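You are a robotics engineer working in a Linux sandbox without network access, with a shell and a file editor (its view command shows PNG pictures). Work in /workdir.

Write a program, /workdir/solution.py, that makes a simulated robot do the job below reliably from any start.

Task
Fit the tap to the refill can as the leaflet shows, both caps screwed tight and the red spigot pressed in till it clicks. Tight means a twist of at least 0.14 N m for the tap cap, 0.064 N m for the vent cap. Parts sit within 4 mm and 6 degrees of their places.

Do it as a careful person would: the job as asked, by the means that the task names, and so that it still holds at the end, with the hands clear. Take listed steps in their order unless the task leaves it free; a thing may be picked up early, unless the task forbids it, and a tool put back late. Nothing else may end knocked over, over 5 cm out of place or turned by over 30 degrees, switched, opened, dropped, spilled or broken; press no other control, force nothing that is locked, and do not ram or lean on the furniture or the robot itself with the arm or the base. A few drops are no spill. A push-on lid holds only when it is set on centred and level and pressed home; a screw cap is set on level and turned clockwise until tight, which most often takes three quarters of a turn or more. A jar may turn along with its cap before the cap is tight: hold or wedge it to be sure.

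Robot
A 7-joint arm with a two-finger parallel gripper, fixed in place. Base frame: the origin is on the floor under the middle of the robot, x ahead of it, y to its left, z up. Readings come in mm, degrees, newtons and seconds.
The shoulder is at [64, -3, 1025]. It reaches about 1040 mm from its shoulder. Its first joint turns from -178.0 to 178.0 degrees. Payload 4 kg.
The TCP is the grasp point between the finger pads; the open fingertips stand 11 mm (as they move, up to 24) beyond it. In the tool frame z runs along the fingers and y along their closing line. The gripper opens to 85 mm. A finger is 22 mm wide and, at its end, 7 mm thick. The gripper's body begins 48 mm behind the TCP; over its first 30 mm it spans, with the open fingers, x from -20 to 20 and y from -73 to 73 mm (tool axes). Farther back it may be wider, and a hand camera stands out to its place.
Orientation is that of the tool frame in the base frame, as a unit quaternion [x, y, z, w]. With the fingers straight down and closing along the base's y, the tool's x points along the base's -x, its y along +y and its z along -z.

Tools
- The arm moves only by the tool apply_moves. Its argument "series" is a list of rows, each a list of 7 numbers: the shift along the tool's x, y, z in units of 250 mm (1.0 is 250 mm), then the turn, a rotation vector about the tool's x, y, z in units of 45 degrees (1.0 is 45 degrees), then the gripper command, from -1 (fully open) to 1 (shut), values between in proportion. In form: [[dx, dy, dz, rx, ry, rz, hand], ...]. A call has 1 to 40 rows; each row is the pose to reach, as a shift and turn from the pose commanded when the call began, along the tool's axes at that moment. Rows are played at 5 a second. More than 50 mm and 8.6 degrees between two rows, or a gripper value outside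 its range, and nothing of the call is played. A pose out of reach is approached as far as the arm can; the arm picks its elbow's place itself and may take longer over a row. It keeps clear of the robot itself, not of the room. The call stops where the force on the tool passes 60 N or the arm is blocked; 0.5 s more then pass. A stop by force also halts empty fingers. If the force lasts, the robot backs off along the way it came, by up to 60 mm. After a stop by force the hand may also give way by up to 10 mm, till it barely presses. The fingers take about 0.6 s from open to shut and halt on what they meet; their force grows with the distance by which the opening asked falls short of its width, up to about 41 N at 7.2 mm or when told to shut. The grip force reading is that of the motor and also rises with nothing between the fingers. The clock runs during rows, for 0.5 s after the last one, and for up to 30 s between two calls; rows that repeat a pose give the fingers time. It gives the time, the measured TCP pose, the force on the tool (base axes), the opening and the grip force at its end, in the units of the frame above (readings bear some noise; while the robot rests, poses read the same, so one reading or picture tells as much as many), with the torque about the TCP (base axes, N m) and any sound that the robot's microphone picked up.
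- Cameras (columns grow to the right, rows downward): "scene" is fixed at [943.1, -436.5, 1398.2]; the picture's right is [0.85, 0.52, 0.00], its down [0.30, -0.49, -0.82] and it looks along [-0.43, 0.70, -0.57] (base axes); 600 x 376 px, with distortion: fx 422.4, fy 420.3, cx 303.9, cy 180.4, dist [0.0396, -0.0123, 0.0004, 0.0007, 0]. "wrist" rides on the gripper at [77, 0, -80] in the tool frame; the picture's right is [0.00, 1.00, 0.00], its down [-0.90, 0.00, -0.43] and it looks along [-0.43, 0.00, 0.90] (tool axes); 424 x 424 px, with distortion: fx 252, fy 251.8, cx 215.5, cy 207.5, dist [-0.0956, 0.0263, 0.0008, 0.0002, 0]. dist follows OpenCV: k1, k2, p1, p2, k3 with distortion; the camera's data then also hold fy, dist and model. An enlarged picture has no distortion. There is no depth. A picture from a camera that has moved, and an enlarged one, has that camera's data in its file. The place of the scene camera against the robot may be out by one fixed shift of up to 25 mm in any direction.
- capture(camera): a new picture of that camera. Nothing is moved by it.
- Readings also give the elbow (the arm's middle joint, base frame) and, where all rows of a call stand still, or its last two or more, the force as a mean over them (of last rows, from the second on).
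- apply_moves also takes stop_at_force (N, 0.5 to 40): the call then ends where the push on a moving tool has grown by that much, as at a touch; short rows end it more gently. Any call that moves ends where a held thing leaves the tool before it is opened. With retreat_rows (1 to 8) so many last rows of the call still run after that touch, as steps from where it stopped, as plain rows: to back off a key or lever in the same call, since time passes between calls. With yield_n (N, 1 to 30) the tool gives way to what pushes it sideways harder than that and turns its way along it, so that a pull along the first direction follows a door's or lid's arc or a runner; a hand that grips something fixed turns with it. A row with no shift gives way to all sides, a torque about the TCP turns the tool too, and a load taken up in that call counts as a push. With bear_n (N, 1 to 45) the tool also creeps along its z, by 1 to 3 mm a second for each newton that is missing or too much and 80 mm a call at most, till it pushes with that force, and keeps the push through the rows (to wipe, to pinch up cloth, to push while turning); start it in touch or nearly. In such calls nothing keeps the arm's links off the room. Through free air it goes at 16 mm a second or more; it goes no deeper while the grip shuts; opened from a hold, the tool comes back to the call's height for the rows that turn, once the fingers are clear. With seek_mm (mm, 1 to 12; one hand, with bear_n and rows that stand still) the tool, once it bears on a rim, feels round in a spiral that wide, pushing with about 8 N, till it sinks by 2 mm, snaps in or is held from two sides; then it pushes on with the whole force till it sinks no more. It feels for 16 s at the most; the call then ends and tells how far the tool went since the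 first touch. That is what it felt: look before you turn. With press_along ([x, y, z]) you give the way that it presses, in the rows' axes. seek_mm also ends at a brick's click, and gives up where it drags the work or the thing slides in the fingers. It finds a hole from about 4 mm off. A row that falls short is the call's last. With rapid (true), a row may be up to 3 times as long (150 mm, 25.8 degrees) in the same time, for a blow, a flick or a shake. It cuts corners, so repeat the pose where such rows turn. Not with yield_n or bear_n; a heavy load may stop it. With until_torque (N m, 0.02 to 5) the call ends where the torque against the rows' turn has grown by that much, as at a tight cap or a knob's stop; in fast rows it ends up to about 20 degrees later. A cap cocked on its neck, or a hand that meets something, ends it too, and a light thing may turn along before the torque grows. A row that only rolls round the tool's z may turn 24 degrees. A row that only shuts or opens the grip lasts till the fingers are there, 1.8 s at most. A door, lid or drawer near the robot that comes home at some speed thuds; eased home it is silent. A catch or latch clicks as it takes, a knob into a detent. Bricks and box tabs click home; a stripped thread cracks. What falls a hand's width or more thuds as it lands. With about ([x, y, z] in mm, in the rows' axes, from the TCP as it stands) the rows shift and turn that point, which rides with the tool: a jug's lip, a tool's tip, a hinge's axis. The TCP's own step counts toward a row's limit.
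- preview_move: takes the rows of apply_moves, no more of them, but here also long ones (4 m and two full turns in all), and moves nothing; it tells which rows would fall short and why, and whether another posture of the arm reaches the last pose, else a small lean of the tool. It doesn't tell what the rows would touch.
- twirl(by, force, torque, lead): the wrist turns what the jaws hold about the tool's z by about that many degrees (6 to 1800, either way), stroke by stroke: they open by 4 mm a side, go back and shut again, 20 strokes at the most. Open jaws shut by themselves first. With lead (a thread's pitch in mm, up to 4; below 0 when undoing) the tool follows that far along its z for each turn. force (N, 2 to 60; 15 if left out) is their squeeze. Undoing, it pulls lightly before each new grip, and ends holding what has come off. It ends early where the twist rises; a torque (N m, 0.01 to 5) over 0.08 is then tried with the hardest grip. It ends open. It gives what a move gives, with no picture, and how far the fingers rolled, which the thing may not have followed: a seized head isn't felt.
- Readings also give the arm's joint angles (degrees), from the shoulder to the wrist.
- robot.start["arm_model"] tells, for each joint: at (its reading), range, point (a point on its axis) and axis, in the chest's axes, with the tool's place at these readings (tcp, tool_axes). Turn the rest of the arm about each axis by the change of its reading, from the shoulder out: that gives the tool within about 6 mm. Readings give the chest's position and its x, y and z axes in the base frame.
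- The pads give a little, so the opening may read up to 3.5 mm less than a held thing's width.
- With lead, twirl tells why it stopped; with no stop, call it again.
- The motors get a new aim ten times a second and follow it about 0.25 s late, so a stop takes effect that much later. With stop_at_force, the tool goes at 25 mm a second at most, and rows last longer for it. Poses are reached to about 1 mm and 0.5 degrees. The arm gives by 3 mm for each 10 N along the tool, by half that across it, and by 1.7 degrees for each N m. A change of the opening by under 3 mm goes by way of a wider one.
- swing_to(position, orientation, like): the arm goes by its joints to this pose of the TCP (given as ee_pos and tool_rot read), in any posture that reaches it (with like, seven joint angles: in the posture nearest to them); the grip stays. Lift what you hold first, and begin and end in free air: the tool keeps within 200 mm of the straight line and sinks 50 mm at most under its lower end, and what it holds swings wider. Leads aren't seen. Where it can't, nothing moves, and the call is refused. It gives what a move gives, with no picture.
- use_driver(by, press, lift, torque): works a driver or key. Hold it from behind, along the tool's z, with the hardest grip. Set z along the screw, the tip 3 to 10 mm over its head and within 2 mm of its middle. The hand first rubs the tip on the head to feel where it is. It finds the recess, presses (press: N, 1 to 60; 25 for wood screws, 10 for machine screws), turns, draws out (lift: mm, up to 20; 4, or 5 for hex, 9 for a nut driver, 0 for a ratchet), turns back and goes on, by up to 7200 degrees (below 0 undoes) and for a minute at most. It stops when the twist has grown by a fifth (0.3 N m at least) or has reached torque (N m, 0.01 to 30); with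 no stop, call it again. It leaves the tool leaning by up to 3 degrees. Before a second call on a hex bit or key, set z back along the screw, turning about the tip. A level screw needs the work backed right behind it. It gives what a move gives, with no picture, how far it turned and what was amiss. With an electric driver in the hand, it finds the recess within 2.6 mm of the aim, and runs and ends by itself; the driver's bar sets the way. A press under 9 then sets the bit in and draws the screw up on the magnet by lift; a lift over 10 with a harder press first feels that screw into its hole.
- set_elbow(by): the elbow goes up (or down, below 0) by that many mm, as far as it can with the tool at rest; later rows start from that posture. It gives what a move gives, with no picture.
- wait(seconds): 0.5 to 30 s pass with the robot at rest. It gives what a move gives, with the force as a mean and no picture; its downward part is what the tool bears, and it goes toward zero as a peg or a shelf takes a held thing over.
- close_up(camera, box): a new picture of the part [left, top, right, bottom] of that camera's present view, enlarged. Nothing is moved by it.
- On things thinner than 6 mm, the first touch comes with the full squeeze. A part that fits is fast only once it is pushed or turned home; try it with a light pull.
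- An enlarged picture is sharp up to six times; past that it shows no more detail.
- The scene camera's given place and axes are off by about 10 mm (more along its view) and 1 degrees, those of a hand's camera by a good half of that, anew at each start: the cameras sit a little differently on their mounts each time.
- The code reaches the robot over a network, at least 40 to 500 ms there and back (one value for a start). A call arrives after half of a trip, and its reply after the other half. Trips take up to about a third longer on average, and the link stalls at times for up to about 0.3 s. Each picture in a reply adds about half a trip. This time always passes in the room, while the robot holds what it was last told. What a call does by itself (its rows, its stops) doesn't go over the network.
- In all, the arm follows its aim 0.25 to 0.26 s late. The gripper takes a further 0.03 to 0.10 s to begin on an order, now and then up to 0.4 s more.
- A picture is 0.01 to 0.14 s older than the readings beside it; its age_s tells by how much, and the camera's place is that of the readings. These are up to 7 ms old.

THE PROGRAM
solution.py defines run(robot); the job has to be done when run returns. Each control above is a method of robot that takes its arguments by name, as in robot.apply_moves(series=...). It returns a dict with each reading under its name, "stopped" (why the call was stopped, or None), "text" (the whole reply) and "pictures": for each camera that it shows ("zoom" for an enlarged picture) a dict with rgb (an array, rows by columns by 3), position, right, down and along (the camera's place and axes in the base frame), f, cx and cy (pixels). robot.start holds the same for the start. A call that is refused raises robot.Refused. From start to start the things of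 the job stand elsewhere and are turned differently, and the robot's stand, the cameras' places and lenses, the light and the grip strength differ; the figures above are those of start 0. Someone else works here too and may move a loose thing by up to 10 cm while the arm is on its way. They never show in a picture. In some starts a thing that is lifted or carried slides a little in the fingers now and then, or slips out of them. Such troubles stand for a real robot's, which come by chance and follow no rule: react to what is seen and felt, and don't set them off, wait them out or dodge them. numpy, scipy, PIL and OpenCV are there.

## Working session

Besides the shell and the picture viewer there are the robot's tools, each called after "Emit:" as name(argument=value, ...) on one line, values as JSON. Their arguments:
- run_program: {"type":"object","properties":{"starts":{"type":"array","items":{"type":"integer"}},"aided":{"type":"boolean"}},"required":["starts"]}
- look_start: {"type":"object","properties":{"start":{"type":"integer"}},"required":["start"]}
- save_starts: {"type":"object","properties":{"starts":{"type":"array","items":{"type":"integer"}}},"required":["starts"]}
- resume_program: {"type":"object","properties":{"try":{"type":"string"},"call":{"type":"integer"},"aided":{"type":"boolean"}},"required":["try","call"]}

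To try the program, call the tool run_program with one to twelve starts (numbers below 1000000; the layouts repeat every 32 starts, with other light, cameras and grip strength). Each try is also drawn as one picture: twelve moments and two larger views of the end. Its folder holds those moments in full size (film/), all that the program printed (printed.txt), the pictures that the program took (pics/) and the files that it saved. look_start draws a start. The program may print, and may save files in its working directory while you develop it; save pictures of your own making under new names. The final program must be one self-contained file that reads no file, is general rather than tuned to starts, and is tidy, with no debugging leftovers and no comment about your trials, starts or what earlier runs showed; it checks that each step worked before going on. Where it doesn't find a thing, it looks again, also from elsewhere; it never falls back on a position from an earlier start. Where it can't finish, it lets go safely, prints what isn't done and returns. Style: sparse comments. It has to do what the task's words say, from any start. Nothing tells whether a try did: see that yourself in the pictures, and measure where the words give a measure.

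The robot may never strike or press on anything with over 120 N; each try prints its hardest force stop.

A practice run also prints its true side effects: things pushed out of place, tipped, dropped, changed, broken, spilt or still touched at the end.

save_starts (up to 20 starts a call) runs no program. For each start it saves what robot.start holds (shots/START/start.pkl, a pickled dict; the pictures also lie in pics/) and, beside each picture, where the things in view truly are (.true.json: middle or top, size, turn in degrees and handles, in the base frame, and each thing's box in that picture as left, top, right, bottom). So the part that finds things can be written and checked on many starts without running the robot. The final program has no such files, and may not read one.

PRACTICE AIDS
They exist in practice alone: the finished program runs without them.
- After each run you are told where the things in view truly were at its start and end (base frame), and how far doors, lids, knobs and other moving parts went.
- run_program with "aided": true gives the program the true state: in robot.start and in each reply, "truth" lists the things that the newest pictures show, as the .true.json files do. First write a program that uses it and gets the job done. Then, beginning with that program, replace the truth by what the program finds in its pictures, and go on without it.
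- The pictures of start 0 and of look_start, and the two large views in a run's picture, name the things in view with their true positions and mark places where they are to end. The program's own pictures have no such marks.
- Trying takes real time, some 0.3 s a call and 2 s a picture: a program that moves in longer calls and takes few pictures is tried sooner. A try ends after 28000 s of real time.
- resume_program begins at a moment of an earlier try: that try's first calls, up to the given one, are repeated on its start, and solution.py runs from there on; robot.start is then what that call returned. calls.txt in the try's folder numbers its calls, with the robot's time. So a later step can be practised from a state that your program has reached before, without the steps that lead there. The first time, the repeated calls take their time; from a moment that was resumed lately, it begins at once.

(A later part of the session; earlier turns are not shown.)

```bash
cd /workdir && cat src/10_vision.py src/20_models.py
```

```text
"""Fits the tap to the refill can: strainer, sealing ring, tap cap, spigot, vent cap."""
import collections
import contextlib
import functools
import itertools

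import cv2
import numpy as np
from scipy.linalg import block_diag
from scipy.ndimage import maximum_filter1d
from scipy.optimize import least_squares
from scipy.spatial import ConvexHull, cKDTree
from scipy.spatial.transform import Rotation as Rot

X, Y, Z = np.eye(3)


class Trouble(Exception):
    """A step that cannot be finished."""


# ---------------------------------------------------------------- geometry

def unit(v):
    return v / np.linalg.norm(v)


def turn(axis, degrees):
    return Rot.from_rotvec(unit(axis) * degrees, degrees=True).as_matrix()


def angle(a, b):
    return np.degrees(np.arctan2(np.linalg.norm(np.cross(a, b)), a @ b))


def heading(v):
    return np.degrees(np.arctan2(v[1], v[0]))


def wrap(degrees, period=360):
    return (degrees + period / 2) % period - period / 2


def shortest_turn(a, b):
    axis = np.cross(a, b)
    if np.linalg.norm(axis) < 1e-8:
        axis = np.cross(a, X if abs(a[0]) < 0.9 else Y)
    return turn(axis, angle(a, b))


class Pose:
    def __init__(self, p=(0, 0, 0), R=np.eye(3)):
        self.p, self.R = np.array(p, float), np.array(R, float)

    def __call__(self, points):
        return np.asarray(points, float) @ self.R.T + self.p

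    def __matmul__(self, other):
        return Pose(self(other.p), self.R @ other.R)

    def local(self, points):
        return (np.asarray(points, float) - self.p) @ self.R

    def inv(self):
        return Pose(-self.p @ self.R, self.R.T)

    def shifted(self, by):
        return Pose(self.p + by, self.R)

    def turned(self, R, about=None):
        about = self.p if about is None else about
        return Pose(about + R @ (self.p - about), R @ self.R)

    @property
    def axis(self):
        return self.R[:, 2]

    @property
    def tilt(self):
        return angle(self.axis, Z)

    @property
    def yaw(self):
        return heading(shortest_turn(self.axis, Z) @ self.R[:, 0])


def turn_between(a, b):
    return np.degrees(np.arccos(np.clip((np.trace(a.R @ b.R.T) - 1) / 2, -1, 1)))


def between(a, b, step, swing=7.0):
    """Poses from a to b, at most that many mm and degrees apart."""
    shift, twist = b.p - a.p, Rot.from_matrix(b.R @ a.R.T).as_rotvec(degrees=True)
    n = int(max(1, np.ceil(np.linalg.norm(shift) / step), np.ceil(np.linalg.norm(twist) / swing)))
    return [Pose(a.p + shift * t, Rot.from_rotvec(twist * t, degrees=True).as_matrix() @ a.R)
            for t in np.arange(1, n + 1) / n]


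def spun(pose, yaws=range(0, 360, 15)):
    return [pose @ Pose(R=turn(Z, yaw)) for yaw in yaws]


def circle(r, z, x=0.0, n=48):
    a = np.arange(n) * 2 * np.pi / n
    return np.c_[x + r * np.cos(a), r * np.sin(a), np.full(n, float(z))]


def lathe(*profile, x=0.0):
    return np.vstack([circle(r, z, x) for r, z in profile])


def rounded(corners, r):
    ball = np.vstack([circle(np.cos(e), np.sin(e), n=16) for e in np.radians(np.arange(-90, 91, 22.5))])
    return (np.array(corners, float)[:, None] + r * ball).reshape(-1, 3)


def box(xs, ys, zs):
    return np.array(list(itertools.product(xs, ys, zs)), float)


class Solid:
    """A convex body."""
    SIDES = np.vstack([circle(1, 0, n=16), circle(0.5 ** 0.5, 0.5 ** 0.5, n=8), circle(0.5 ** 0.5, -0.5 ** 0.5, n=8), Z, -Z])

    def __init__(self, points):
        hull = ConvexHull(points)
        self.points = points[hull.vertices]
        self.planes = np.unique(hull.equations.round(5), axis=0)
        self.extent = (self.points @ self.SIDES.T).max(0)

    def gap(self, points):
        return (points @ self.SIDES.T - self.extent).max(-1)

    def entry(self, eye, points):
        """How far before each point the ray from the eye enters the body; nan where it misses."""
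        rays = points - eye
        length = np.linalg.norm(rays, axis=1)
        slope = (rays / length[:, None]) @ self.planes[:, :3].T
        slope[np.abs(slope) < 1e-9] = 1e-9
        t = -(self.planes[:, :3] @ eye + self.planes[:, 3]) / slope
        enter = np.where(slope < 0, t, -np.inf).max(1)
        leave = np.where(slope > 0, t, np.inf).min(1)
        return np.where((enter < leave - 0.3) & (leave > 0), length - enter, np.nan)


class Model:
    """A thing made of convex bodies, with the rims that show as edges on it."""

    def __init__(self, colour, bodies, rims=(), hole=None):
        self.colour, self.hole = colour, hole
        self.solids = [Solid(np.array(b, float)) for b in bodies]
        self.rims = list(rims)
        self.points = np.vstack([s.points for s in self.solids])
        self.radius = np.ptp(self.points, axis=0).max() / 2
        self.span = np.linalg.norm(self.points, axis=1).max()
        self.middle = Z * (self.points[:, 2].min() + self.points[:, 2].max()) / 2

    def outlines(self, pose, view):
        for solid in self.solids:
            uv = view.project(pose(solid.points))
            order = cv2.convexHull(uv.astype(np.float32), returnPoints=False)[:, 0]
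            yield solid.points[order], uv[order]

    def mask(self, pose, view):
        mask = np.zeros(view.rgb.shape[:2], np.uint8)
        patches = [(uv, 1) for _, uv in self.outlines(pose, view)]
        if self.hole is not None:
            patches.append((view.project(pose(self.hole)), 0))
        for uv, value in patches:
            cv2.fillConvexPoly(mask, np.round(np.clip(uv, -9000, 9000) * 8).astype(np.int32), value, shift=3)
        return mask > 0

    def edges(self, pose, view, spacing, rims):
        """Visible edge samples: model points, outward picture normals, and whether on the silhouette."""
        loops = list(self.outlines(pose, view))
        if rims:
            loops += [(rim, view.project(pose(rim))) for rim in self.rims]
        points, normals, owner = [], [], []
        for k, (loop, uv) in enumerate(loops):
            step = np.roll(uv, -1, 0) - uv
            length = np.linalg.norm(step, axis=1) + 1e-9
            run = np.r_[0, np.cumsum(length)]
            at = np.arange(0, run[-1], max(spacing, run[-1] / 150))
            i = np.searchsorted(run, at, "right") - 1
            t = ((at - run[i]) / length[i])[:, None]
            points.append(loop[i] * (1 - t) + loop[(i + 1) % len(loop)] * t)
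            normals.append(step[i] @ [[0, -1], [1, 0]] / length[i, None])
            owner.append(np.full(len(i), k))
        points, normals, owner = np.vstack(points), np.vstack(normals), np.concatenate(owner)
        eye = pose.local(view.pose.p)
        hidden, outer = np.zeros(len(points), bool), owner < len(self.solids)
        for k, solid in enumerate(self.solids):
            depth = np.where(owner == k, np.nan, solid.entry(eye, points))
            hidden |= depth > 0.6
            outer &= np.isnan(depth)
        keep = ~hidden if rims else outer
        return points[keep], normals[keep], outer[keep]


# ---------------------------------------------------------------- pictures

def ramp(value, low, high):
    return np.clip((value - low) / (high - low), 0, 1)


class View:
    """A pinhole picture with its camera's pose; blind marks pixels that tell nothing."""

    def __init__(self, picture):
        self.rgb, self.f = picture["rgb"], picture["f"]
        self.centre = np.array([picture["cx"], picture["cy"]]) - 0.5
        axes = np.array([picture["right"], picture["down"], picture["along"]]).T
        self.pose = self.given = Pose(picture["position"], Rot.from_matrix(axes).as_matrix())
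        self.smooth = cv2.GaussianBlur(self.rgb.astype(np.float32), (0, 0), 0.9)
        self.blind = np.zeros(self.rgb.shape[:2], bool)
        self.shades = {}

    def project(self, points):
        v = self.pose.local(points)
        return self.f * v[..., :2] / np.maximum(v[..., 2:], 1.0) + self.centre

    def rays(self, uv):
        uv = np.asarray(uv, float)
        return np.concatenate([(uv - self.centre) / self.f, np.ones_like(uv[..., :1])], -1)

    def scale(self, point):
        """Pixels for each mm at that point."""
        return self.f / max(self.pose.local(point)[2], 20.0)

    def sample(self, image, uv, outside=0.0):
        uv = np.asarray(uv, np.float32)
        return cv2.remap(image, uv[..., 0], uv[..., 1], cv2.INTER_LINEAR,
                         borderMode=cv2.BORDER_CONSTANT, borderValue=(outside,) * 3)

    def sees(self, uv):
        return self.sample(self.blind.astype(np.float32), uv, 1.0) < 0.01

    def shade(self, colour):
        """How much each pixel looks like that colour, 0 to 1."""
        if colour not in self.shades:
            r, g, b = np.moveaxis(self.smooth + 4, 2, 0)
            grey = ramp(b / r, 0.66, 0.80) * ramp(r / b, 0.66, 0.8) * ramp(r / g, 0.83, 0.93)
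            self.shades[colour] = {
                "blue": lambda: ramp(b / r, 1.2, 1.7) * ramp(b / g, 1.15, 1.4),
                "red": lambda: ramp(r / np.maximum(g, b), 1.8, 2.5),
                "yellow": lambda: ramp(b / g, 0.52, 0.40) * ramp(g / r, 0.55, 0.66) * ramp(g / r, 1.1, 0.98),
                "green": lambda: ramp(g / r, 1.3, 1.7) * ramp(g / b, 1.1, 1.3),
                "wood": lambda: ramp(b / r, 0.76, 0.68) * ramp(g / r, 0.92, 0.86) * ramp(g / r, 0.5, 0.58),
                "mat": lambda: ramp(g / r, 1.1, 1.25) * ramp(g / b, 1.05, 1.15),
                "white": lambda: grey * ramp(g, 25, 50),
                "black": lambda: (ramp(b / r, 0.45, 0.65) * (1 - self.shade("blue"))
                                  * ramp(np.maximum(r, b) / np.median(r[~self.blind]), 0.85, 0.6)),
            }[colour]().astype(np.float32)
        return self.shades[colour]


def match(model, pose, view, reach, by_colour):
    """Finds, for each edge sample, how far along its normal the picture shows that edge."""
    scale = view.scale(pose(model.middle))
    points, normals, outer = model.edges(pose, view, 14 if by_colour else 7, not by_colour)
    if not len(points):
        return None
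    uv = view.project(pose(points))
    half = max(reach * scale, 2.5)
    n = int(min(np.ceil(half), 14))
    offsets = np.arange(-n - 1, n + 2) * half / n
    lines = uv[:, None] + normals[:, None] * offsets[:, None]
    seen = view.sees(lines).all(1)
    if by_colour:
        odds = view.sample(view.shade(model.colour), lines) - 0.5
        gain = np.cumsum(odds, 1) - odds / 2
        value = gain[:, 1:-1] - 0.08 * np.abs(np.arange(-n, n + 1))
        best = value.argmax(1)
        strength = np.where(best == 2 * n, 0.15, np.where(best == 0, 0.4, 1.0))
        shift = offsets[1:-1][best]
    else:
        along = normals[:, None] @ [[0, 1], [-1, 0]]
        colours = sum(view.sample(view.smooth, lines + along * k) for k in (-2, 0, 2)) / 3
        slope = np.linalg.norm(np.gradient(np.sqrt(colours + 8), axis=1), axis=2) * n / half
        inner = slope[:, 1:-1]
        peak = (inner >= slope[:, :-2]) & (inner >= slope[:, 2:])
        best = (np.sqrt(inner) * peak * np.exp(-(offsets[1:-1] / half) ** 2)).argmax(1)
        rows = np.arange(len(best))
        a, b, c = (slope[rows, best + k] for k in range(3))
        shift = offsets[1:-1][best] + np.clip((a - c) / (2 * np.minimum(a - 2 * b + c, -1e-6)), -1, 1) * half / n
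        strength = ramp(b, 0.04, 0.25) * peak[rows, best]
    return dict(view=view, points=points[seen], normals=normals[seen], outer=outer[seen], scale=scale,
                target=(uv + normals * shift[:, None])[seen], miss=shift[seen] / scale, strength=strength[seen])


ANY = np.eye(6)
UPRIGHT, ON_TABLE, SLIDE = ANY[[0, 1, 2, 5]], ANY[[0, 1, 5]], ANY[:3]
COARSE = [(r, True) for r in (12, 12, 12, 8, 8, 6, 6, 4, 4, 3)]
FINE = [(r, False) for r in (2.5, 2, 1.5, 1, 1, 0.7, 0.7)]


def misses(model, pose, views, reach, by_colour):
    """A row for each edge sample: its miss, its strength, and its slopes by the model's shift and turn, then the camera's."""
    rows = [np.zeros((0, 14))]
    for view in views:
        m = match(model, pose, view, reach, by_colour)
        if m:
            world = pose(m["points"])
            v = view.pose.local(world)
            pull = np.c_[m["normals"], -(m["normals"] * v[:, :2]).sum(1) / v[:, 2]] * view.f / v[:, 2:] / m["scale"]
            push = pull @ view.pose.R.T
            rows.append(np.c_[m["miss"], m["strength"], push, np.cross(world - pose(model.middle), push) / model.radius,
                              -pull, np.cross(pull, v) / 1000])
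    return np.vstack(rows)


def robust_step(rows, free, reach, prior, drawn):
    """The step along the free directions that takes out most of the misses, and how well it is known."""
    miss, strength, J = rows[:, 0], rows[:, 1], rows[:, 2:2 + free.shape[1]] @ free.T
    step = np.zeros(len(free))
    for width in (1.0, 0.5, 0.25):
        weight = strength / (1 + ((miss - J @ step) / (width * reach)) ** 2)
        known = J.T @ (J * weight[:, None]) + prior
        step = np.linalg.solve(known, J.T @ (weight * miss) - drawn)
    return step, known


def stepped(model, pose, step):
    return pose.turned(Rot.from_rotvec(step[3:6] / model.radius).as_matrix(), pose(model.middle)).shifted(step[:3])


def nudge(x):
    """A small shift in mm and turn in milliradians, as a pose."""
    return Pose(x[:3], Rot.from_rotvec(x[3:] / 1000).as_matrix())


def fit(model, pose, views, stages, free=ANY, anchor=0):
    """Moves the pose, along the free rows of shift and turn, till its edges lie on the pictures' edges.

    The anchor holds it back, with the weight of so many edge samples.
    """
    moved = np.zeros(len(free))
    for reach, by_colour in stages:
        rows = misses(model, pose, views, reach, by_colour)
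        if not len(rows):
            break
        step, _ = robust_step(rows, free, reach, (0.15 + anchor) * np.eye(len(free)), anchor * moved)
        moved += step
        pose = stepped(model, pose, step @ free)
    return pose


def support(model, pose, views, inner=False):
    """The share of the model's silhouette, or of all its edges, that the pictures bear out, 0 to 1."""
    hits = []
    for view in views:
        m = match(model, pose, view, 1.2, False)
        if m:
            near = np.abs(m["miss"]) < max(0.45, 1.0 / m["scale"])
            hits.append((near * ramp(m["strength"], 0, 0.4))[m["outer"] | inner])
    hits = np.concatenate(hits) if hits else []
    return float(np.mean(hits)) if len(hits) >= 10 else 0.0


def calibrate(views):
    """From features seen in several pictures: the hand camera's place against its given one, and their points."""
    sift = cv2.SIFT_create(contrastThreshold=0.02, enable_precise_upscale=True)
    features = [sift.detectAndCompute(cv2.cvtColor(v.rgb, cv2.COLOR_RGB2GRAY), (~v.blind).astype(np.uint8))
                for v in views]
    pairs = []
    for i, j in itertools.combinations(range(len(views)), 2):
        (ka, da), (kb, db) = features[i], features[j]
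        if len(ka) > 1 and len(kb) > 1:
            pairs += [(i, j, *views[i].rays(ka[m.queryIdx].pt), *views[j].rays(kb[m.trainIdx].pt))
                      for m, second in cv2.BFMatcher().knnMatch(da, db, k=2) if m.distance < 0.7 * second.distance]
    if len(pairs) < 200:
        return None, None
    pairs = np.array(pairs)
    i, j, a, b = pairs[:, 0].astype(int), pairs[:, 1].astype(int), pairs[:, 2:5], pairs[:, 5:]
    axes, eyes = np.array([v.given.R for v in views]), np.array([v.given.p for v in views])
    f = np.array([v.f for v in views])

    def sights(x):
        R, eye = axes @ nudge(x).R, eyes + axes @ x[:3]
        return R, eye[i], eye[j] - eye[i], np.einsum("nij,nj->ni", R[i], a), np.einsum("nij,nj->ni", R[j], b)

    def misfit(x):
        R, _, base, ra, rb = sights(x)
        la = np.einsum("nji,nj->ni", R[i], np.cross(base, rb))[:, :2] / f[i, None]
        lb = np.einsum("nji,nj->ni", R[j], np.cross(base, ra))[:, :2] / f[j, None]
        return (ra * np.cross(base, rb)).sum(1) / np.sqrt((la ** 2 + lb ** 2).sum(1) + 1e-9)

    x = np.zeros(6)
    for width in (3, 1, 0.3):
        x = least_squares(misfit, x, loss="cauchy", f_scale=width).x
    good = np.abs(misfit(x)) < 1
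    note("CAL", len(good), good.sum(), x.round(2))  # DEV
    if good.sum() < 150:
        return None, None
    _, eye, base, ra, rb = sights(x)
    across = np.cross(ra, rb)
    depth = (np.cross(base, rb) * across).sum(1) / ((across ** 2).sum(1) + 1e-9)
    good &= (depth > 0) & (np.linalg.norm(across, axis=1) > 0.15)
    return nudge(x), (eye + ra * depth[:, None])[good]


# ---------------------------------------------------------------- the things, in mm, each standing on its origin

def both_ways(leans):
    return [side * lean for lean in leans for side in ((1, -1) if lean % 180 else (1,))]


SLIGHT, STEEP, UPTURNED = (0, 7, 14, 21, 28, 36), (45, 54, 63, 72, 81, 90), (99, 108, 117, 126, 135, 144, 162, 180)
Grip = collections.namedtuple("Grip", "body pinch lowest leans spins cost", defaults=(range(0, 360, 15), 0))


class Part(Model):
    """A part to be fitted, with its place on the can and the ways to grip it.

    It is lined up `lift` over where it is set, and counts as set within `slack` of that. `period` is the
    turn after which it looks the same (0: any), `crown` what shows of it once fitted, `berth` how far
    the pads keep from the bodies that they don't grip, and `ends` whether it can be pinched end to end.
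    """

    def __init__(self, name, colour, bodies, rims, seat, lift, slack, grips, squeeze=8, period=0, berth=1,
                 ends=True, hole=None, crown=None):
        super().__init__(colour, bodies, rims, hole)
        self.name, self.seat, self.grips, self.crown = name, Pose(seat), grips, crown or self
        self.squeeze, self.period, self.berth, self.ends = squeeze, period, berth, ends
        self.lift, self.slack, self.height = lift, slack, self.points[:, 2].max()

    def hold(self, grip, spin, lean):
        """That grip's hold, or None where a finger would meet another body of the part."""
        body = self.solids[grip.body]
        width = np.ptp(body.points @ turn(Z, spin) @ X)
        hold = grasp(grip.pinch, grip.lowest, width, spin, lean) if grip.pinch else nip(grip.lowest, width, spin, lean)
        pads = hold(box(np.linspace(-11, 11, 5), (-width / 2, width / 2), tip(width) - np.arange(0, 45, 5)))
        return hold if all(s is body or s.gap(pads).min() > self.berth for s in self.solids) else None

    def holds(self):
        every = [(self.hold(grip, spin, lean), grip.cost)
                 for grip in self.grips for lean in both_ways(grip.leans) for spin in grip.spins]
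        for z, y in itertools.product(circle(1, 0, n=24), (Z, -Z) if self.ends else ()):
            every.append((Hold(self.middle - (tip(self.height) - 4) * z, np.array([np.cross(y, z), y, z]).T, self.height), 6))
        return {hold: cost for hold, cost in every if hold}

    def resting(self, R, point):
        """The pose, so turned, in which it lies on a level surface with its middle over the point."""
        pose = Pose(point - R @ self.middle, R)
        return pose.shifted(Z * (point[2] - pose(self.points)[:, 2].min()))

    def lying_tilt(self):
        return min(range(76, 91), key=lambda tilt: self.resting(turn(Y, tilt), 0 * Z)(self.middle)[2])

    def ways_to_lay(self, hold):
        """The turns, upright or lying, in which a table under the part leaves room for the hand."""
        across = np.cross(Z, hold.axis) if 20 < hold.lean < 160 else hold.R[:, 1] * [1, 1, 0]
        return [R for R in (turn(across, tilt) for tilt in both_ways((0, self.lying_tilt)))
                if ((self.resting(R, 0 * Z) @ hold)(hand_points(hold.width))[:, 2] - margins(hold.width)).min() > -0.5]


class Cap(Part):
    """A screw cap: set on, it stands `thread` over its seat; it is tight from a twist of `tight`."""
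    PITCH = 5.0

    def __init__(self, *arguments, thread, tight, **options):
        super().__init__(*arguments, **options)
        self.thread, self.tight = thread, tight


VENT_X, CAN_TOP, NECK_TOP, VENT_TOP = 95.0, 145.0, 167.0, 161.0

# The can's origin is under its big neck, x runs to its handle, and the label faces -y.
CAN = Model("yellow",
            [rounded(box((-29.8, 109.6), (-42.6, 42.6), (16, CAN_TOP - 15)), 15.1),
             lathe((23.6, CAN_TOP), (23.6, NECK_TOP)),
             lathe((8.4, CAN_TOP), (8.4, VENT_TOP), x=VENT_X),
             rounded([(125, 0, 41.5), (151, 0, 41.5), (160.4, 0, 51), (160.4, 0, 116), (151, 0, 125.7), (125, 0, 125.7)], 8.7)],
            [circle(23.6, NECK_TOP), circle(19.4, NECK_TOP), circle(8.4, VENT_TOP, VENT_X), circle(4.7, VENT_TOP, VENT_X)])
NECKS, HANDLE = CAN.solids[1:3], CAN.solids[3]
HANDLE_HOLDS = [Pose((156, 0, 0)) @ grasp(121, 100, 17, spin, lean) for lean in both_ways(SLIGHT + STEEP) for spin in (90, 270)]

FLANGE = Model("white", [lathe((23.4, 36.2), (23.4, 37.7)), lathe((16.6, 37.7), (16.6, 41))],
               [circle(23.4, 37.7), circle(16.6, 41), circle(13.7, 41)], hole=circle(13.7, 41))
STRAINER = Part("strainer", "white", [lathe((13.5, 0), (17.5, 4), (18, 36.2)), *(s.points for s in FLANGE.solids)],
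                FLANGE.rims, (0, 0, 131.5), 46, 15, [Grip(1, 37, 33, SLIGHT + STEEP), Grip(0, 12, 6, UPTURNED)],
                squeeze=5, crown=FLANGE)
RING = Part("sealing ring", "black", [lathe((23.2, 0), (23.2, 4))], [circle(17.4, 4)],
            (0, 0, 169.3), 12, 16,
            [Grip(0, 3.5, -1.5, SLIGHT), Grip(0, 3.5, 0.7, (0, 4), cost=2), Grip(0, None, 0.6, (10, 18, 26, 36, 45, 54), cost=4)],
            squeeze=5, ends=False, hole=circle(17.4, 4))
CAP = Cap("tap cap", "blue",
          [lathe((27.9, 0), (28.6, 1.3), (28.6, 22.2), (28.3, 24.3)), lathe((13.4, 24), (13.4, 50)),
           lathe((6.3, 12.5), (5.4, 34.3)) @ turn(X, 90).T + 37.4 * Z],
          [circle(8.8, 50), circle(13.4, 50)], (0, 0, 152.8), 20, 2.5, [Grip(0, 15, 5, SLIGHT + STEEP + UPTURNED)],
          period=360, berth=3, ends=False, thread=10.45, tight=0.14)
HEAD = Model("red", [lathe((12.4, 23.3), (12.4, 26)), rounded(box((-15.3, 15.3), (-1.4, 1.4), (28.6, 39.8)), 2.2)])
SPIGOT = Part("spigot", "red", [lathe((6.7, 0), (8.3, 2.8), (8.3, 23.3)), *(s.points for s in HEAD.solids)], [],
              (0, 0, CAP.seat.p[2] + 26.5), 18, 5,
              [Grip(2, 36, 27.5, SLIGHT, (90, 270)), Grip(2, None, 27.5, (36, *STEEP), (90, 270), cost=2),
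               Grip(0, 11, 9, (90, 103, 116, 129), cost=3), Grip(0, 4, -4, (64, 77), cost=4),
               *(Grip(2, 35, 26, SLIGHT + STEEP, (off, 180 + off), 3 + abs(off) / 8) for off in both_ways((0, 10, 20, 30)))],
              squeeze=45, period=180, crown=HEAD)
VENT = Cap("vent cap", "white", [lathe((12.5, 0), (12.5, 15.4), (11, 17))], [], (VENT_X, 0, 147.3), 16, 2.5,
           [Grip(0, 11, 3, SLIGHT + STEEP), Grip(0, 4.5, 0, UPTURNED)], thread=6, tight=0.064)
PARTS = (STRAINER, RING, CAP, SPIGOT, VENT)

BOARD_TOP, HOLDER = 10.0, np.array([45.0, 6.0, 0])
BOARD = Model("wood", [box((-85, 85), (-100, 100), (0, BOARD_TOP)), lathe((21, 10), (21, 24)) + [-42, -60, 0],
                       lathe((14, 10), (14, 36)) + HOLDER])

# The leaflet's x runs along its foot and y up its slope; the wedge takes in its stand.
LEAFLET_WIDTH, LEAFLET_DEPTH = 420, 200
LEAFLET = Model("white", [[(side * (LEAFLET_WIDTH / 2 + 3), y, z) for side in (1, -1)
                           for y, z in ((-2, 2), (312, 2), (312, -25), (98, -172))]])
```

```bash
cd /workdir && cat src/40_eyes.py src/70_fit.py src/90_run.py src/05_dev.py; cat build.sh final.sh off.py
```

```text
# ---------------------------------------------------------------- looking

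def grown(mask, pixels):
    return cv2.distanceTransform((~mask).astype(np.uint8), cv2.DIST_L2, 3) <= pixels


def largest_blob(view, colour):
    """The middle and area of the largest patch of that colour, and whether all of it is in view."""
    count, labels, stats, middles = cv2.connectedComponentsWithStats((view.shade(colour) > 0.5).astype(np.uint8))
    if count < 2:
        return None, 0, False
    k = 1 + stats[1:, cv2.CC_STAT_AREA].argmax()
    rim = grown(labels == k, 3)
    whole = not (rim & view.blind).any() and not rim[[0, -1]].any() and not rim[:, [0, -1]].any()
    return middles[k], stats[k, cv2.CC_STAT_AREA], whole


def guess_can(views):
    """Roughly where the can is, from the size of the largest yellow patch."""
    best = None
    for view in views:
        middle, area, _ = largest_blob(view, "yellow")
        size = np.sqrt(area) / view.f
        if size > 0.07 and (best is None or size > best[0]):
            best = size, view.pose(view.rays(middle) * 165 / size)


class Eyes:
    """The hand camera."""
    SIGHT = unit(np.array([0, -0.28, 1]))

    def __init__(self, robot, arm, room):
        self.robot, self.arm, self.room = robot, arm, room
        self.lens = robot.start["pictures"]["wrist"]
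        self.given = arm.pose.inv() @ View(self.lens).given
        self.mount, self.known = Pose(), np.diag([3.6, 3.6, 1.4, 0.3, 0.3, 0.2])

    def attune(self, model, pose, views):
        """Refines the camera's place along with a thing's pose in pictures from three sides; gives that pose."""
        def remount(mount):
            for view in views:
                view.pose = view.given @ mount

        mount, better, moved = self.mount, pose, np.zeros(6)
        for reach, by_colour in FINE:
            remount(mount)
            step, known = robust_step(misses(model, better, views, reach, by_colour), np.eye(12), reach,
                                      block_diag(0.15 * ANY, self.known), np.r_[np.zeros(6), self.known @ moved])
            moved += step[6:]
            mount, better = mount @ nudge(step[6:]), stepped(model, better, step)
        remount(mount)
        note("  attune", moved, [round(support(model, better, [view]), 2) for view in views])  # DEV
        if len(views) < 3 or min(support(model, better, [view]) for view in views) < 0.7:
            remount(self.mount)
            return pose
        self.mount, self.known = mount, np.linalg.inv(np.linalg.inv(known)[6:, 6:])
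        return better

    def snap(self, point=None, radius=None, at_load=False):
        """A picture of the whole view, or an enlarged one of a ball round a point."""
        rows, columns = self.lens["rgb"].shape[:2]
        corner, side = np.zeros(2), min(rows, columns)
        if radius:
            v = (self.arm.pose @ self.given @ self.mount).local(point)
            xy, depth = v[:2] / max(v[2], 20), max(v[2], 20)
            xy = xy * (1 + self.lens["dist"][0] * min(xy @ xy, 1))
            side = np.clip(2 * radius * self.lens["f"] / depth, 70, side)
            middle = xy * self.lens["f"] + [self.lens["cx"], self.lens["cy"]]
            corner = np.clip(middle - side / 2, 0, [columns - side, rows - side])
        reply = self.robot.close_up(camera="wrist", box=[int(c) for c in (*corner, *(corner + side))])
        view = View(reply["pictures"]["zoom"])
        view.tool = Pose(self.arm.pose.p, view.given.R @ self.given.R.T)
        view.given = view.tool @ self.given
        view.pose = view.given @ self.mount
        hand = Model("black", [*finger_bodies(self.arm.width), lathe((40, -75), (40, -67))])
        margin = 1.3 if self.mount.p.any() else 9
        view.blind = grown(hand.mask(view.tool, view), margin * view.f / 110)
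        if self.arm.load and not at_load:
            part, held = self.arm.load
            view.blind |= grown(part.mask(view.tool @ held, view), 4 * view.f / 110)
        keep(_sys._getframe(1).f_code.co_name + "<" + _sys._getframe(2).f_code.co_name, view)  # DEV
        return view

    def viewpoint(self, point, distance, elevations, unlike=(), subject=None):
        """A nearby, clear pose of the tool that looks at the point, from another side than before."""
        arm, options = self.arm, []
        camera = (self.given @ self.mount).inv()
        for bearing, elevation in itertools.product(range(0, 360, 20), elevations):
            back = turn(Z, bearing) @ turn(Y, -elevation) @ X
            apart = min([angle(back, v.pose.p - point) for v in unlike], default=90)
            for spin in range(0, 360, 30):
                tool = Pose(point + back * distance, turn(back, spin) @ shortest_turn(self.SIGHT, -back)) @ camera
                if arm.reaches(tool, 140, 40):
                    cost = (abs(arm.roll(tool) - arm.joints[6]) / 150 + np.linalg.norm(tool.p - arm.pose.p) / 400
                            + max(0, 42 - apart) / 5 + angle(tool.axis, -Z) / 60)
                    options.append((cost, len(options), tool, back))
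        points = arm.points()
        for _, _, tool, back in sorted(options):
            sight = point + back * np.arange(45, distance, 15)[:, None]
            if self.room.gap(tool(points)) > 30 and self.room.gap(sight, [subject], table=False) > 18:
                return tool
        return None

    def look(self, point, radius, count, distance=240, elevations=(55, 65, 75), subject=None, before=()):
        """Enlarged pictures of a place from several sides."""
        views = []
        for _ in range(count):
            for far, angles in ((distance, elevations), (distance + 70, range(35, 90, 10))):
                tool = self.viewpoint(point, far, angles, [*before, *views], subject)
                if tool:
                    self.arm.travel(tool)
                    views.append(self.snap(point, radius))
                    break
        return views

    def overview(self, bearing, radius, lean, roll, lower=0):
        """A wide picture from high up, at that bearing from the robot."""
        arm, out = self.arm, turn(Z, bearing)
        tool = arm.rolled(arm.shoulder + out @ [radius, 0, 130 - lower], out @ unit(np.array([*lean, -1.0])), roll)
        arm.travel(tool)
        return self.snap()


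# ---------------------------------------------------------------- the job

def seats_at(pose, period=0):
    """A seat in all its turns, each with a cost for how far that turn shows."""
    return {seat: period and min(abs(wrap(seat.yaw - pose.yaw, period)) / 2.5, 12) for seat in spun(pose)}


class Job(Bench):
    def over_neck(self, direction, height, width):
        """The tool's pose over the big neck with its fingertips at that height, closing along about that heading."""
        for lean, aside, half in itertools.product(both_ways(SLIGHT), (0, 20, -20, 45, -45, 90), (0, 180)):
            tool = Pose(self.can.p) @ grasp(height + 4, height, width, direction + aside + half, lean)
            if self.clearance(tool, 50, [*NECKS, *self.fitted], Z * 40) > 2:
                return tool
        raise Trouble("the neck is out of reach")

    def centre_on_neck(self, direction):
        """Closes the fingers lightly round the neck's rim, which lines up what lies on it."""
        arm, tool = self.arm, self.over_neck(direction, NECK_TOP - 3, 47)
        arm.preset(62)
        if not arm.settle(tool.shifted(Z * 25)):
            return
        if arm.line(tool, step=5, stop_at_force=4):
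            arm.grip(44)
            note("  centred", arm.width, arm.force)  # DEV
            arm.grip(62)
        arm.line(tool.shifted(Z * 25), step=15)

    def pat_ring(self, direction):
        arm, tool = self.arm, self.over_neck(direction, RING.seat.p[2] + RING.height, 36)
        arm.preset(36)
        if arm.settle(tool.shifted(Z * 12)):
            arm.line(tool.shifted(-3 * Z), step=2, stop_at_force=5)
            note("  patted", arm.pose.p - tool.p, arm.force)  # DEV
            arm.rise(25)

    def fit_strainer(self):
        for _ in range(4):
            self.fetch(STRAINER, seats_at(STRAINER.seat))
            self.release()
            for tries in range(3):
                place = self.examine(STRAINER, self.can @ STRAINER.seat)
                if place is None or place.tilt > 3 or abs(place.p[2] - STRAINER.seat.p[2]) > 2.5:
                    break
                off = place(FLANGE.middle)[:2]
                if np.linalg.norm(off) < (1.0, 1.2, 2.5)[tries]:
                    return
                self.centre_on_neck(heading(off) + self.can.yaw)
        raise Trouble("the strainer does not sit in the neck")

    def fit_ring(self):
        for _ in range(4):
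            collar = self.fitted[STRAINER](Z * STRAINER.height) * [1, 1, 0]
            seat = self.fetch(RING, seats_at(RING.seat.shifted(collar)))
            self.release()
            for tries in range(4):
                place = self.examine(RING, self.can @ seat)
                off = np.linalg.norm(place.p[:2]) if place else np.inf
                flat = off < 6 and place.tilt < 2 and place.p[2] < RING.seat.p[2] + 0.9
                if flat and off < (1.6, 2, 3, 3)[tries]:
                    return
                if off > 6 or tries == 3:
                    break
                direction = self.can.yaw + heading(place.p if flat else place.axis)
                self.centre_on_neck(direction)
                if not flat:
                    self.pat_ring(direction)
        raise Trouble("the sealing ring does not sit on the strainer")

    def on_neck(self, cap):
        """The held cap's place on the can, as the hand tells it."""
        place = self.can.inv() @ self.arm.carried
        return Pose([*cap.seat.p[:2], place.p[2]], turn(Z, place.yaw))

    def free_turn(self, cap):
        """How far the hand can turn the held cap clockwise."""
        if not (self.arm.load and self.arm.holds()) or self.arm.hold.lean > 40:
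            return 0
        place, hold = self.can.inv() @ self.arm.carried, self.arm.hold
        return next((by - 5 for by in range(5, 330, 5)
                     if self.seat_cost(cap, hold, place.turned(turn(Z, -by))) == np.inf), 325)

    def twist(self):
        """The torque that the hand puts on the held cap, clockwise."""
        arm = self.arm
        return arm.torque[2] + np.cross(arm.pose.p - arm.carried.p, arm.force)[2] / 1000

    def roll_cap(self, by, step, press, **options):
        """Turns the held cap clockwise while bearing on it; gives how far it went."""
        arm, start = self.arm, self.arm.pose
        n = int(np.ceil(by / step))
        for first in range(0, n, 38):
            axis = (arm.aim @ arm.load[1]).p
            steps = np.arange(1, min(n - first, 38) + 1) * by / n
            poses = [arm.aim.turned(turn(Z, -a), axis) for a in steps]
            if press:
                poses.append(poses[-1])
                options.update(bear_n=press, press_along=(-Z @ arm.aim.R).tolist())
            if not arm.play(poses, **options):
                break
        went = (heading(start.R[:, 1]) - heading(arm.pose.R[:, 1]) + 15) % 360 - 15
        note("  rolled", round(went), "of", round(by), (self.can.inv() @ arm.carried).p, "yaw", round((self.can.inv() @ arm.carried).yaw), "T", round(self.twist(), 2), arm.force, arm.width, "J", arm.joints[[2, 6]], "STOP" if arm.stopped else "")  # DEV
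        return went

    def let_go(self, cap):
        if self.arm.load:
            place = self.on_neck(cap)
            self.release(cap.height + 8)
            self.set_fitted(cap, self.can @ place.shifted(Z * max(0, cap.seat.p[2] - place.p[2])))

    def turning_hold(self, cap, place):
        """The hold from which the hand can turn the cap farthest, or None."""
        best, grip = (0, None), cap.grips[0]
        for lean in both_ways(SLIGHT):
            holds = [grasp(grip.pinch, grip.lowest, cap.hold(grip, 0, 0).width, spin, lean) for spin in range(0, 360, 6)]
            fits = [self.seat_cost(cap, hold, place) < np.inf for hold in holds]
            for k, hold in enumerate(holds):
                run = 6 * next((n for n in range(50) if not fits[k - n]), 50) - 6
                merit = run * (1 - abs(lean) / 60)
                if merit > best[0] and fits[(k + 1) % 60] and cap.hold(grip, 6 * k, lean):
                    best = merit, hold
            if best[0] > 90:
                break
        return best[1]

    def regrip(self, cap):
        """Lets go of a cap on its neck and takes it anew; tells whether that worked."""
        arm = self.arm
        self.let_go(cap)
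        for attempt in range(2):
            if attempt:
                self.measure_can()
                if not self.examine(cap, self.room.things[cap]):
                    return False
            place = self.fitted[cap]
            off = place.p - cap.seat.p
            if np.linalg.norm(off[:2]) > 5 or off[2] > cap.thread + 4.5 or place.tilt > 15:
                return False
            place = Pose([*cap.seat.p[:2], place.p[2]], turn(Z, place.yaw))
            hold = self.turning_hold(cap, place)
            if hold is None:
                raise Trouble(f"the hand cannot turn the {cap.name}")
            above = (self.can @ place @ hold).shifted(Z * (cap.height + 8))
            arm.preset(hold.width + SPARE)
            if not (arm.travel(above) and arm.settle(above)):
                continue
            can = self.sight(CAN)
            if can and np.linalg.norm(can(place.p) - self.can(place.p)) < 4:
                self.set_can(can)
            elif attempt == 0:
                continue
            view = self.eyes.snap((self.can @ place)(cap.middle), cap.radius + 14)
            seen = refine(cap, self.can @ place, [view], UPRIGHT[[2, 3]])
            mark([view], cap, seen)  # DEV
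            note("  regrip lean", round(hold.lean), self.can.local(seen.p) - place.p, round(wrap(seen.yaw - self.can.yaw - place.yaw), 1), round(support(cap, seen, [view]), 2), round(share(cap, seen, [view]), 2))  # DEV
            check = fit(cap, seen, [view], FINE, SLIDE[:2])
            note("   check", check.p - seen.p, round(support(cap, check, [view]), 2))  # DEV
            if not (shows(cap, check, [view], 0.75) and np.linalg.norm(check.p - (self.can @ place).p) < 5):
                if attempt == 0:
                    continue
                seen = self.can @ place
            tool = Pose(seen.p, self.can.R @ place.R) @ hold
            arm.settle(Pose([*tool.p[:2], arm.aim.p[2] - 3], tool.R))
            if arm.line(tool, step=8, stop_at_force=6) or arm.pose.p[2] - tool.p[2] < 3:
                arm.grip(0)
                del self.fitted[cap], self.room.things[cap]
                arm.load = cap, arm.pose.inv() @ seen
                return arm.holds() and -3.6 < arm.width - hold.width < 1.6
            arm.line(above, step=15)
        return False

    def can_turned(self):
        """How far the can has turned along since it was last sighted."""
        before = self.can.yaw
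        self.set_can(self.sight(CAN) or self.can)
        return wrap(before - self.can.yaw)

    def tighten_cap(self):
        """Turns on in small steps, holding the can down through the cap, till the twist is well over tight."""
        press, twists = 18, []
        for step in range(1, 37):
            if self.free_turn(CAP) < 5 and not self.regrip(CAP):
                return False
            self.roll_cap(3, 1.5, press)
            twists.append(self.twist() / CAP.tight)
            if twists[-1] > 4 or step > 1 and min(twists[-2:]) > 2.5:
                return True
            if step % 4 == 0:
                if self.can_turned() > 4:
                    if np.median(twists[-4:]) > 2:
                        return True
                    press = min(press + 8, 34)
                elif max(twists[-4:]) < 0.7:
                    return False
        return False

    def tighten_vent(self):
        """Turns on till the pads slip round the small cap, and ends while they push it clockwise."""
        twists = []
        for step in range(1, 41):
            if self.free_turn(VENT) < 10 and not self.regrip(VENT):
                return False
            self.roll_cap(6, 3, 0)
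            twists.append(self.twist() / VENT.tight)
            firm = np.flatnonzero(np.array(twists) > 1.7)
            if twists[-1] > 1.7 and len(firm) >= 4 and (np.ptp(firm) >= 8 or self.can_turned() > 4):
                return True
            if step >= 6 and max(twists[-6:]) < 1:
                return False
        return False

    def drive(self, cap):
        """Screws on a cap that stands on its neck; tells whether it came tight."""
        arm, turned, stalls = self.arm, 0, 0
        while turned < 360 * cap.thread / cap.PITCH + 540 and stalls < 5:
            if self.free_turn(cap) < 10 and not self.regrip(cap):
                return False
            left = 360 * (self.on_neck(cap).p[2] - cap.seat.p[2] - 1) / cap.PITCH
            went = self.roll_cap(max(min(self.free_turn(cap), max(left, 36)), 5), 4, 8 if left > 36 else 12,
                                 until_torque=cap.tight + 0.07)
            turned += went
            height = self.on_neck(cap).p[2] - cap.seat.p[2]
            if not arm.holds() or turned > 450 and height > cap.thread - 1.5:
                return False
            if arm.stopped or left <= 36 and self.can_turned() > 4:
                stalls += 1
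                if height < 3 and (self.tighten_cap() if cap is CAP else self.tighten_vent()):
                    note("TURNED", turned)  # DEV
                    return True
                self.let_go(cap)
            elif went < 3:
                stalls += 1
                self.let_go(cap)
        return False

    def screw(self, cap):
        # The cap is set on turned back by what its thread takes, so that it ends as the leaflet shows.
        seats = seats_at(cap.seat @ Pose(Z * cap.thread, turn(Z, 360 * cap.thread / cap.PITCH)), cap.period)
        place = None
        self.measure_can()
        for _ in range(4):
            if place is None or place.tilt > 4 or place.p[2] > cap.seat.p[2] + cap.thread - 1.5:
                self.fetch(cap, seats, fussy=True)
                self.arm.grip(0)
            tight = self.drive(cap)
            self.let_go(cap)
            self.measure_can()
            place = self.examine(cap, self.room.things[cap])
            if tight and place and place.tilt < 4 and np.linalg.norm(place.p - cap.seat.p) < 2:
                return
        raise Trouble(f"the {cap.name} does not come tight")

    def clicked(self):
        return "click" in self.arm.heard or "snap" in self.arm.heard

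    def fit_spigot(self):
        arm, fast = self.arm, False
        for tries in range(5):
            cap = self.fitted[CAP]
            home = Pose(cap(SPIGOT.seat.p - CAP.seat.p), turn(Z, cap.yaw))
            seats = seats_at(home.shifted(14 * Z), SPIGOT.period)
            arm.heard = ""
            seat = self.fetch(SPIGOT, seats)
            # With its wing well across, it is left standing loosely in the bore and taken anew.
            if seats[seat] < 4 or tries:
                self.lower(self.can @ seat.shifted(-14 * Z))
                for force in (15, 25, 35):
                    if arm.holds() and not fast:
                        self.press(force)
                        fast = self.clicked()
                if arm.holds() and not fast:
                    light_pull = float(np.clip(arm.force[2] + 4, 4, 40))
                    fast = not arm.line(arm.aim.shifted(Z * 14), step=1, stop_at_force=light_pull)
            self.release()
            place = self.examine(SPIGOT, self.can @ seat.shifted(-14 * Z))
            if (fast or self.clicked()) and place and place.tilt < 4 and np.linalg.norm((place.p - home.p) * [0.5, 0.5, 1]) < 2:
                return
            fast = False
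        raise Trouble("the spigot does not click in")

    def withdraw(self):
        """Lets go of what is held and takes the hand clear."""
        arm = self.arm
        if arm.load and arm.holds():
            part = arm.load[0]
            off = self.can.local(arm.carried.p) - part.seat.p
            self.release(60) if np.linalg.norm(off[:2]) < 4 and off[2] < 12 else self.put_down()
        arm.load = None
        arm.preset(85)
        arm.travel(self.home)


def run(robot):
    robot = Counted(robot)  # DEV
    job = Job(robot)
    steps = [("finding the can and the parts", job.survey), ("the strainer in the neck", job.fit_strainer),
             ("the sealing ring on the strainer", job.fit_ring), ("the tap cap screwed tight", lambda: job.screw(CAP)),
             ("the spigot pressed in", job.fit_spigot), ("the vent cap screwed tight", lambda: job.screw(VENT))]
    try:
        while steps:
            steps[0][1]()
            steps.pop(0)
        print("The tap is fitted.")
    except Exception as trouble:
        import traceback; traceback.print_exc(file=_OUT)  # DEV
        print(f"Stopped: {trouble}. Not done: {'; '.join(name for name, _ in steps)}.")
    finally:  # DEV
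        dump()  # DEV
    try:
        job.withdraw()
    except Exception as trouble:
        print(f"The hand could not be taken clear: {trouble}")
import pickle as _pickle, sys as _sys, time as _time, numpy as _np
_np.set_printoptions(precision=2,suppress=True,linewidth=220)
_LOG=[]; _OUT=open('notes.txt','w'); _T=[0.0]; _TR=open('trace.txt','w')
def note(*a):
    print(f'[{_T[0]:.0f}]',*a,file=_OUT,flush=True)
def trace(arm):
    r=arm.reply; _T[0]=r['time']
    extra={k:v for k,v in r.items() if not k.startswith('stopped') and k not in('time','ee_pos','tool_rot','ft_force','ft_torque','gripper_width','gripper_force','joint angles','stopped','text','pictures','elbow','chest position','chest axes','truth','arm_model',"joints allow a turn about the tool's z of",'mean force','stops so far')}
    who=[];f=_sys._getframe(2)
    while f and len(who)<3: who.append(f.f_code.co_name);f=f.f_back
    print(r['time'],'<'.join(who),'p',r['ee_pos'],'yaw %.1f lean %.1f'%(heading(-arm.pose.R[:,0]),180-arm.pose.tilt),'F',r.get('mean force',r['ft_force']),'T',r['ft_torque'],'w',r['gripper_width'],r['gripper_force'],'q',[round(q) for q in r['joint angles']],(r['stopped'] or '')[:70],extra or '',file=_TR,flush=True)
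    if who[0]=='travel': extra=''
    if r['stopped'] and 'as much as was asked' not in r['stopped'] or extra: note('!!',who[1:],(r['stopped'] or '')[:90],str(extra or '')[:200])
def keep(name,view):
    _LOG.append([name,view,[],_T[0]])
    if len(_LOG)>13:
        import copy; v=copy.copy(_LOG[-14][1]); v.smooth=None; v.shades={}; _LOG[-14][1]=v
def mark(views,model,pose):
    for l in _LOG[-12:]:
        if any(l[1] is v for v in views): l[2].append((model,pose))
def dump():
    out=[]
    for name,v,marks,t in _LOG:
        dots=[v.project(p(m.edges(p,v,5,True)[0])) for m,p in marks]
        out.append(dict(name=name,t=t,rgb=v.rgb,f=v.f,centre=v.centre,pose=(v.pose.p,v.pose.R),given=(v.given.p,v.given.R),blind=_np.packbits(v.blind),dots=dots,marks=[(getattr(m,'name','can' if m is CAN else 'flange'),p.p,p.R) for m,p in marks]))
    _pickle.dump(out,open('views.pkl','wb'))
class Counted:
    def __init__(s,robot): s._r=robot; s.n=0; s.start=robot.start; s.Refused=robot.Refused
    def __getattr__(s,k):
        def f(**a):
            s.n+=1; return getattr(s._r,k)(**a)
        return f
def save(job,name):
    class P(_pickle.Pickler):
        def persistent_id(s,o):
            if o is job.robot: return 'robot'
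            for k in ('CAN','STRAINER','RING','CAP','SPIGOT','VENT','BOARD','LEAFLET','FLANGE','HEAD'):
                if o is globals()[k]: return k
            if isinstance(o,type) and o.__name__ in ('Job','Bench','Arm','Eyes','Room','Pose','Model','Solid','View','Plan','Part','Hold','Cap'): return o.__name__
    with open(name+'.pkl','wb') as f: P(f).dump(job)
    note('SAVED',name,'call',job.robot.n)
def load(robot,path):
    class U(_pickle.Unpickler):
        def persistent_load(s,k): return robot if k=='robot' else globals()[k]
    return U(open(path,'rb')).load()
#!/bin/bash
cd /workdir; cat src/05_dev.py src/[1-8]*.py ${1:-src/90_run.py} > solution.py; python3 -m py_compile solution.py
#!/bin/sh
# builds the stripped solution.py
cat src/[1-9]*.py | grep -v '# DEV$' > solution.py
python3 lint.py solution.py
# offline helper: exec this, then views(run)
import os,glob,pickle
os.chdir('/tmp')
for f in sorted(glob.glob('/workdir/src/[0-8]*.py')): exec(open(f).read())
os.chdir('/workdir')
note=print
def views(run,pat=''):
    import re
    out=[]
    for i,l in enumerate(pickle.load(open(glob.glob('/workdir/runs/%03d_start%s/views.pkl'%(int(str(run).split(':')[0]),(str(run)+':*').split(':')[1]))[0],'rb'))):
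        if not re.search(pat,l['name']): continue
        p,R=l['given'];v=View(dict(rgb=l['rgb'],f=l['f'],cx=l['centre'][0]+.5,cy=l['centre'][1]+.5,position=p,right=R[:,0],down=R[:,1],along=R[:,2]))
        v.pose=Pose(*l['pose']);H,W=l['rgb'].shape[:2];v.blind=np.unpackbits(l['blind'])[:H*W].reshape(H,W)>0;v.name=l['name'];v.marks=l['marks'];v.i=i;v.t=l['t']
        out.append(v)
    return out
def truth(start):
    import json
    d={}
    for c in ('scene','wrist'):
        for t in json.load(open(f'/workdir/shots/{start%32}/pics/000_{c}.true.json'))['things']: d[t['name']]=t
    return d
def montage(ims,nc,name='/workdir/v/m.png'):
    from PIL import Image
    H=max(i.shape[0] for i in ims);W=max(i.shape[1] for i in ims);M=Image.new('RGB',(W*nc,H*((len(ims)+nc-1)//nc)))
    for j,i in enumerate(ims): M.paste(Image.fromarray(i if i.dtype==np.uint8 else (np.clip(i,0,1)*255).astype(np.uint8)),((j%nc)*W,(j//nc)*H))
    M.save(name)
```

Emit:
run_program(starts=[27])

```text
start 27: the program ran to its end; ended at 479 s after 155 calls; force stops 0; side effects: none; picture: runs/042_start27/film.png
truly, at the start (base frame, mm): refill can middle [341.0, 567.0, 823.0], turned 179.0 degrees; strainer cup middle [698.0, 59.0, 761.0], turned 20.0 degrees; sealing ring middle [603.0, 238.0, 764.0], turned -45.0 degrees; tap cap middle [454.0, 373.0, 765.0], turned 78.0 degrees; tap spigot middle [796.0, 184.0, 752.0], turned 44.0 degrees; vent cap middle [533.0, 420.0, 748.0], turned -85.0 degrees
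truly, at the end (base frame, mm): refill can middle [341.0, 567.0, 823.0], turned 179.0 degrees; strainer cup middle [698.0, 59.0, 761.0], turned 20.0 degrees; sealing ring middle [603.0, 238.0, 764.0], turned -45.0 degrees; tap cap middle [454.0, 373.0, 765.0], turned 78.0 degrees; tap spigot middle [796.0, 184.0, 752.0], turned 44.0 degrees; vent cap middle [533.0, 420.0, 748.0], turned -85.0 degrees
Stopped: the strainer could not be brought to the can. Not done: the strainer in the neck; the sealing ring on the strainer; the tap cap screwed tight; the spigot pressed in; the vent cap screwed tight.
```

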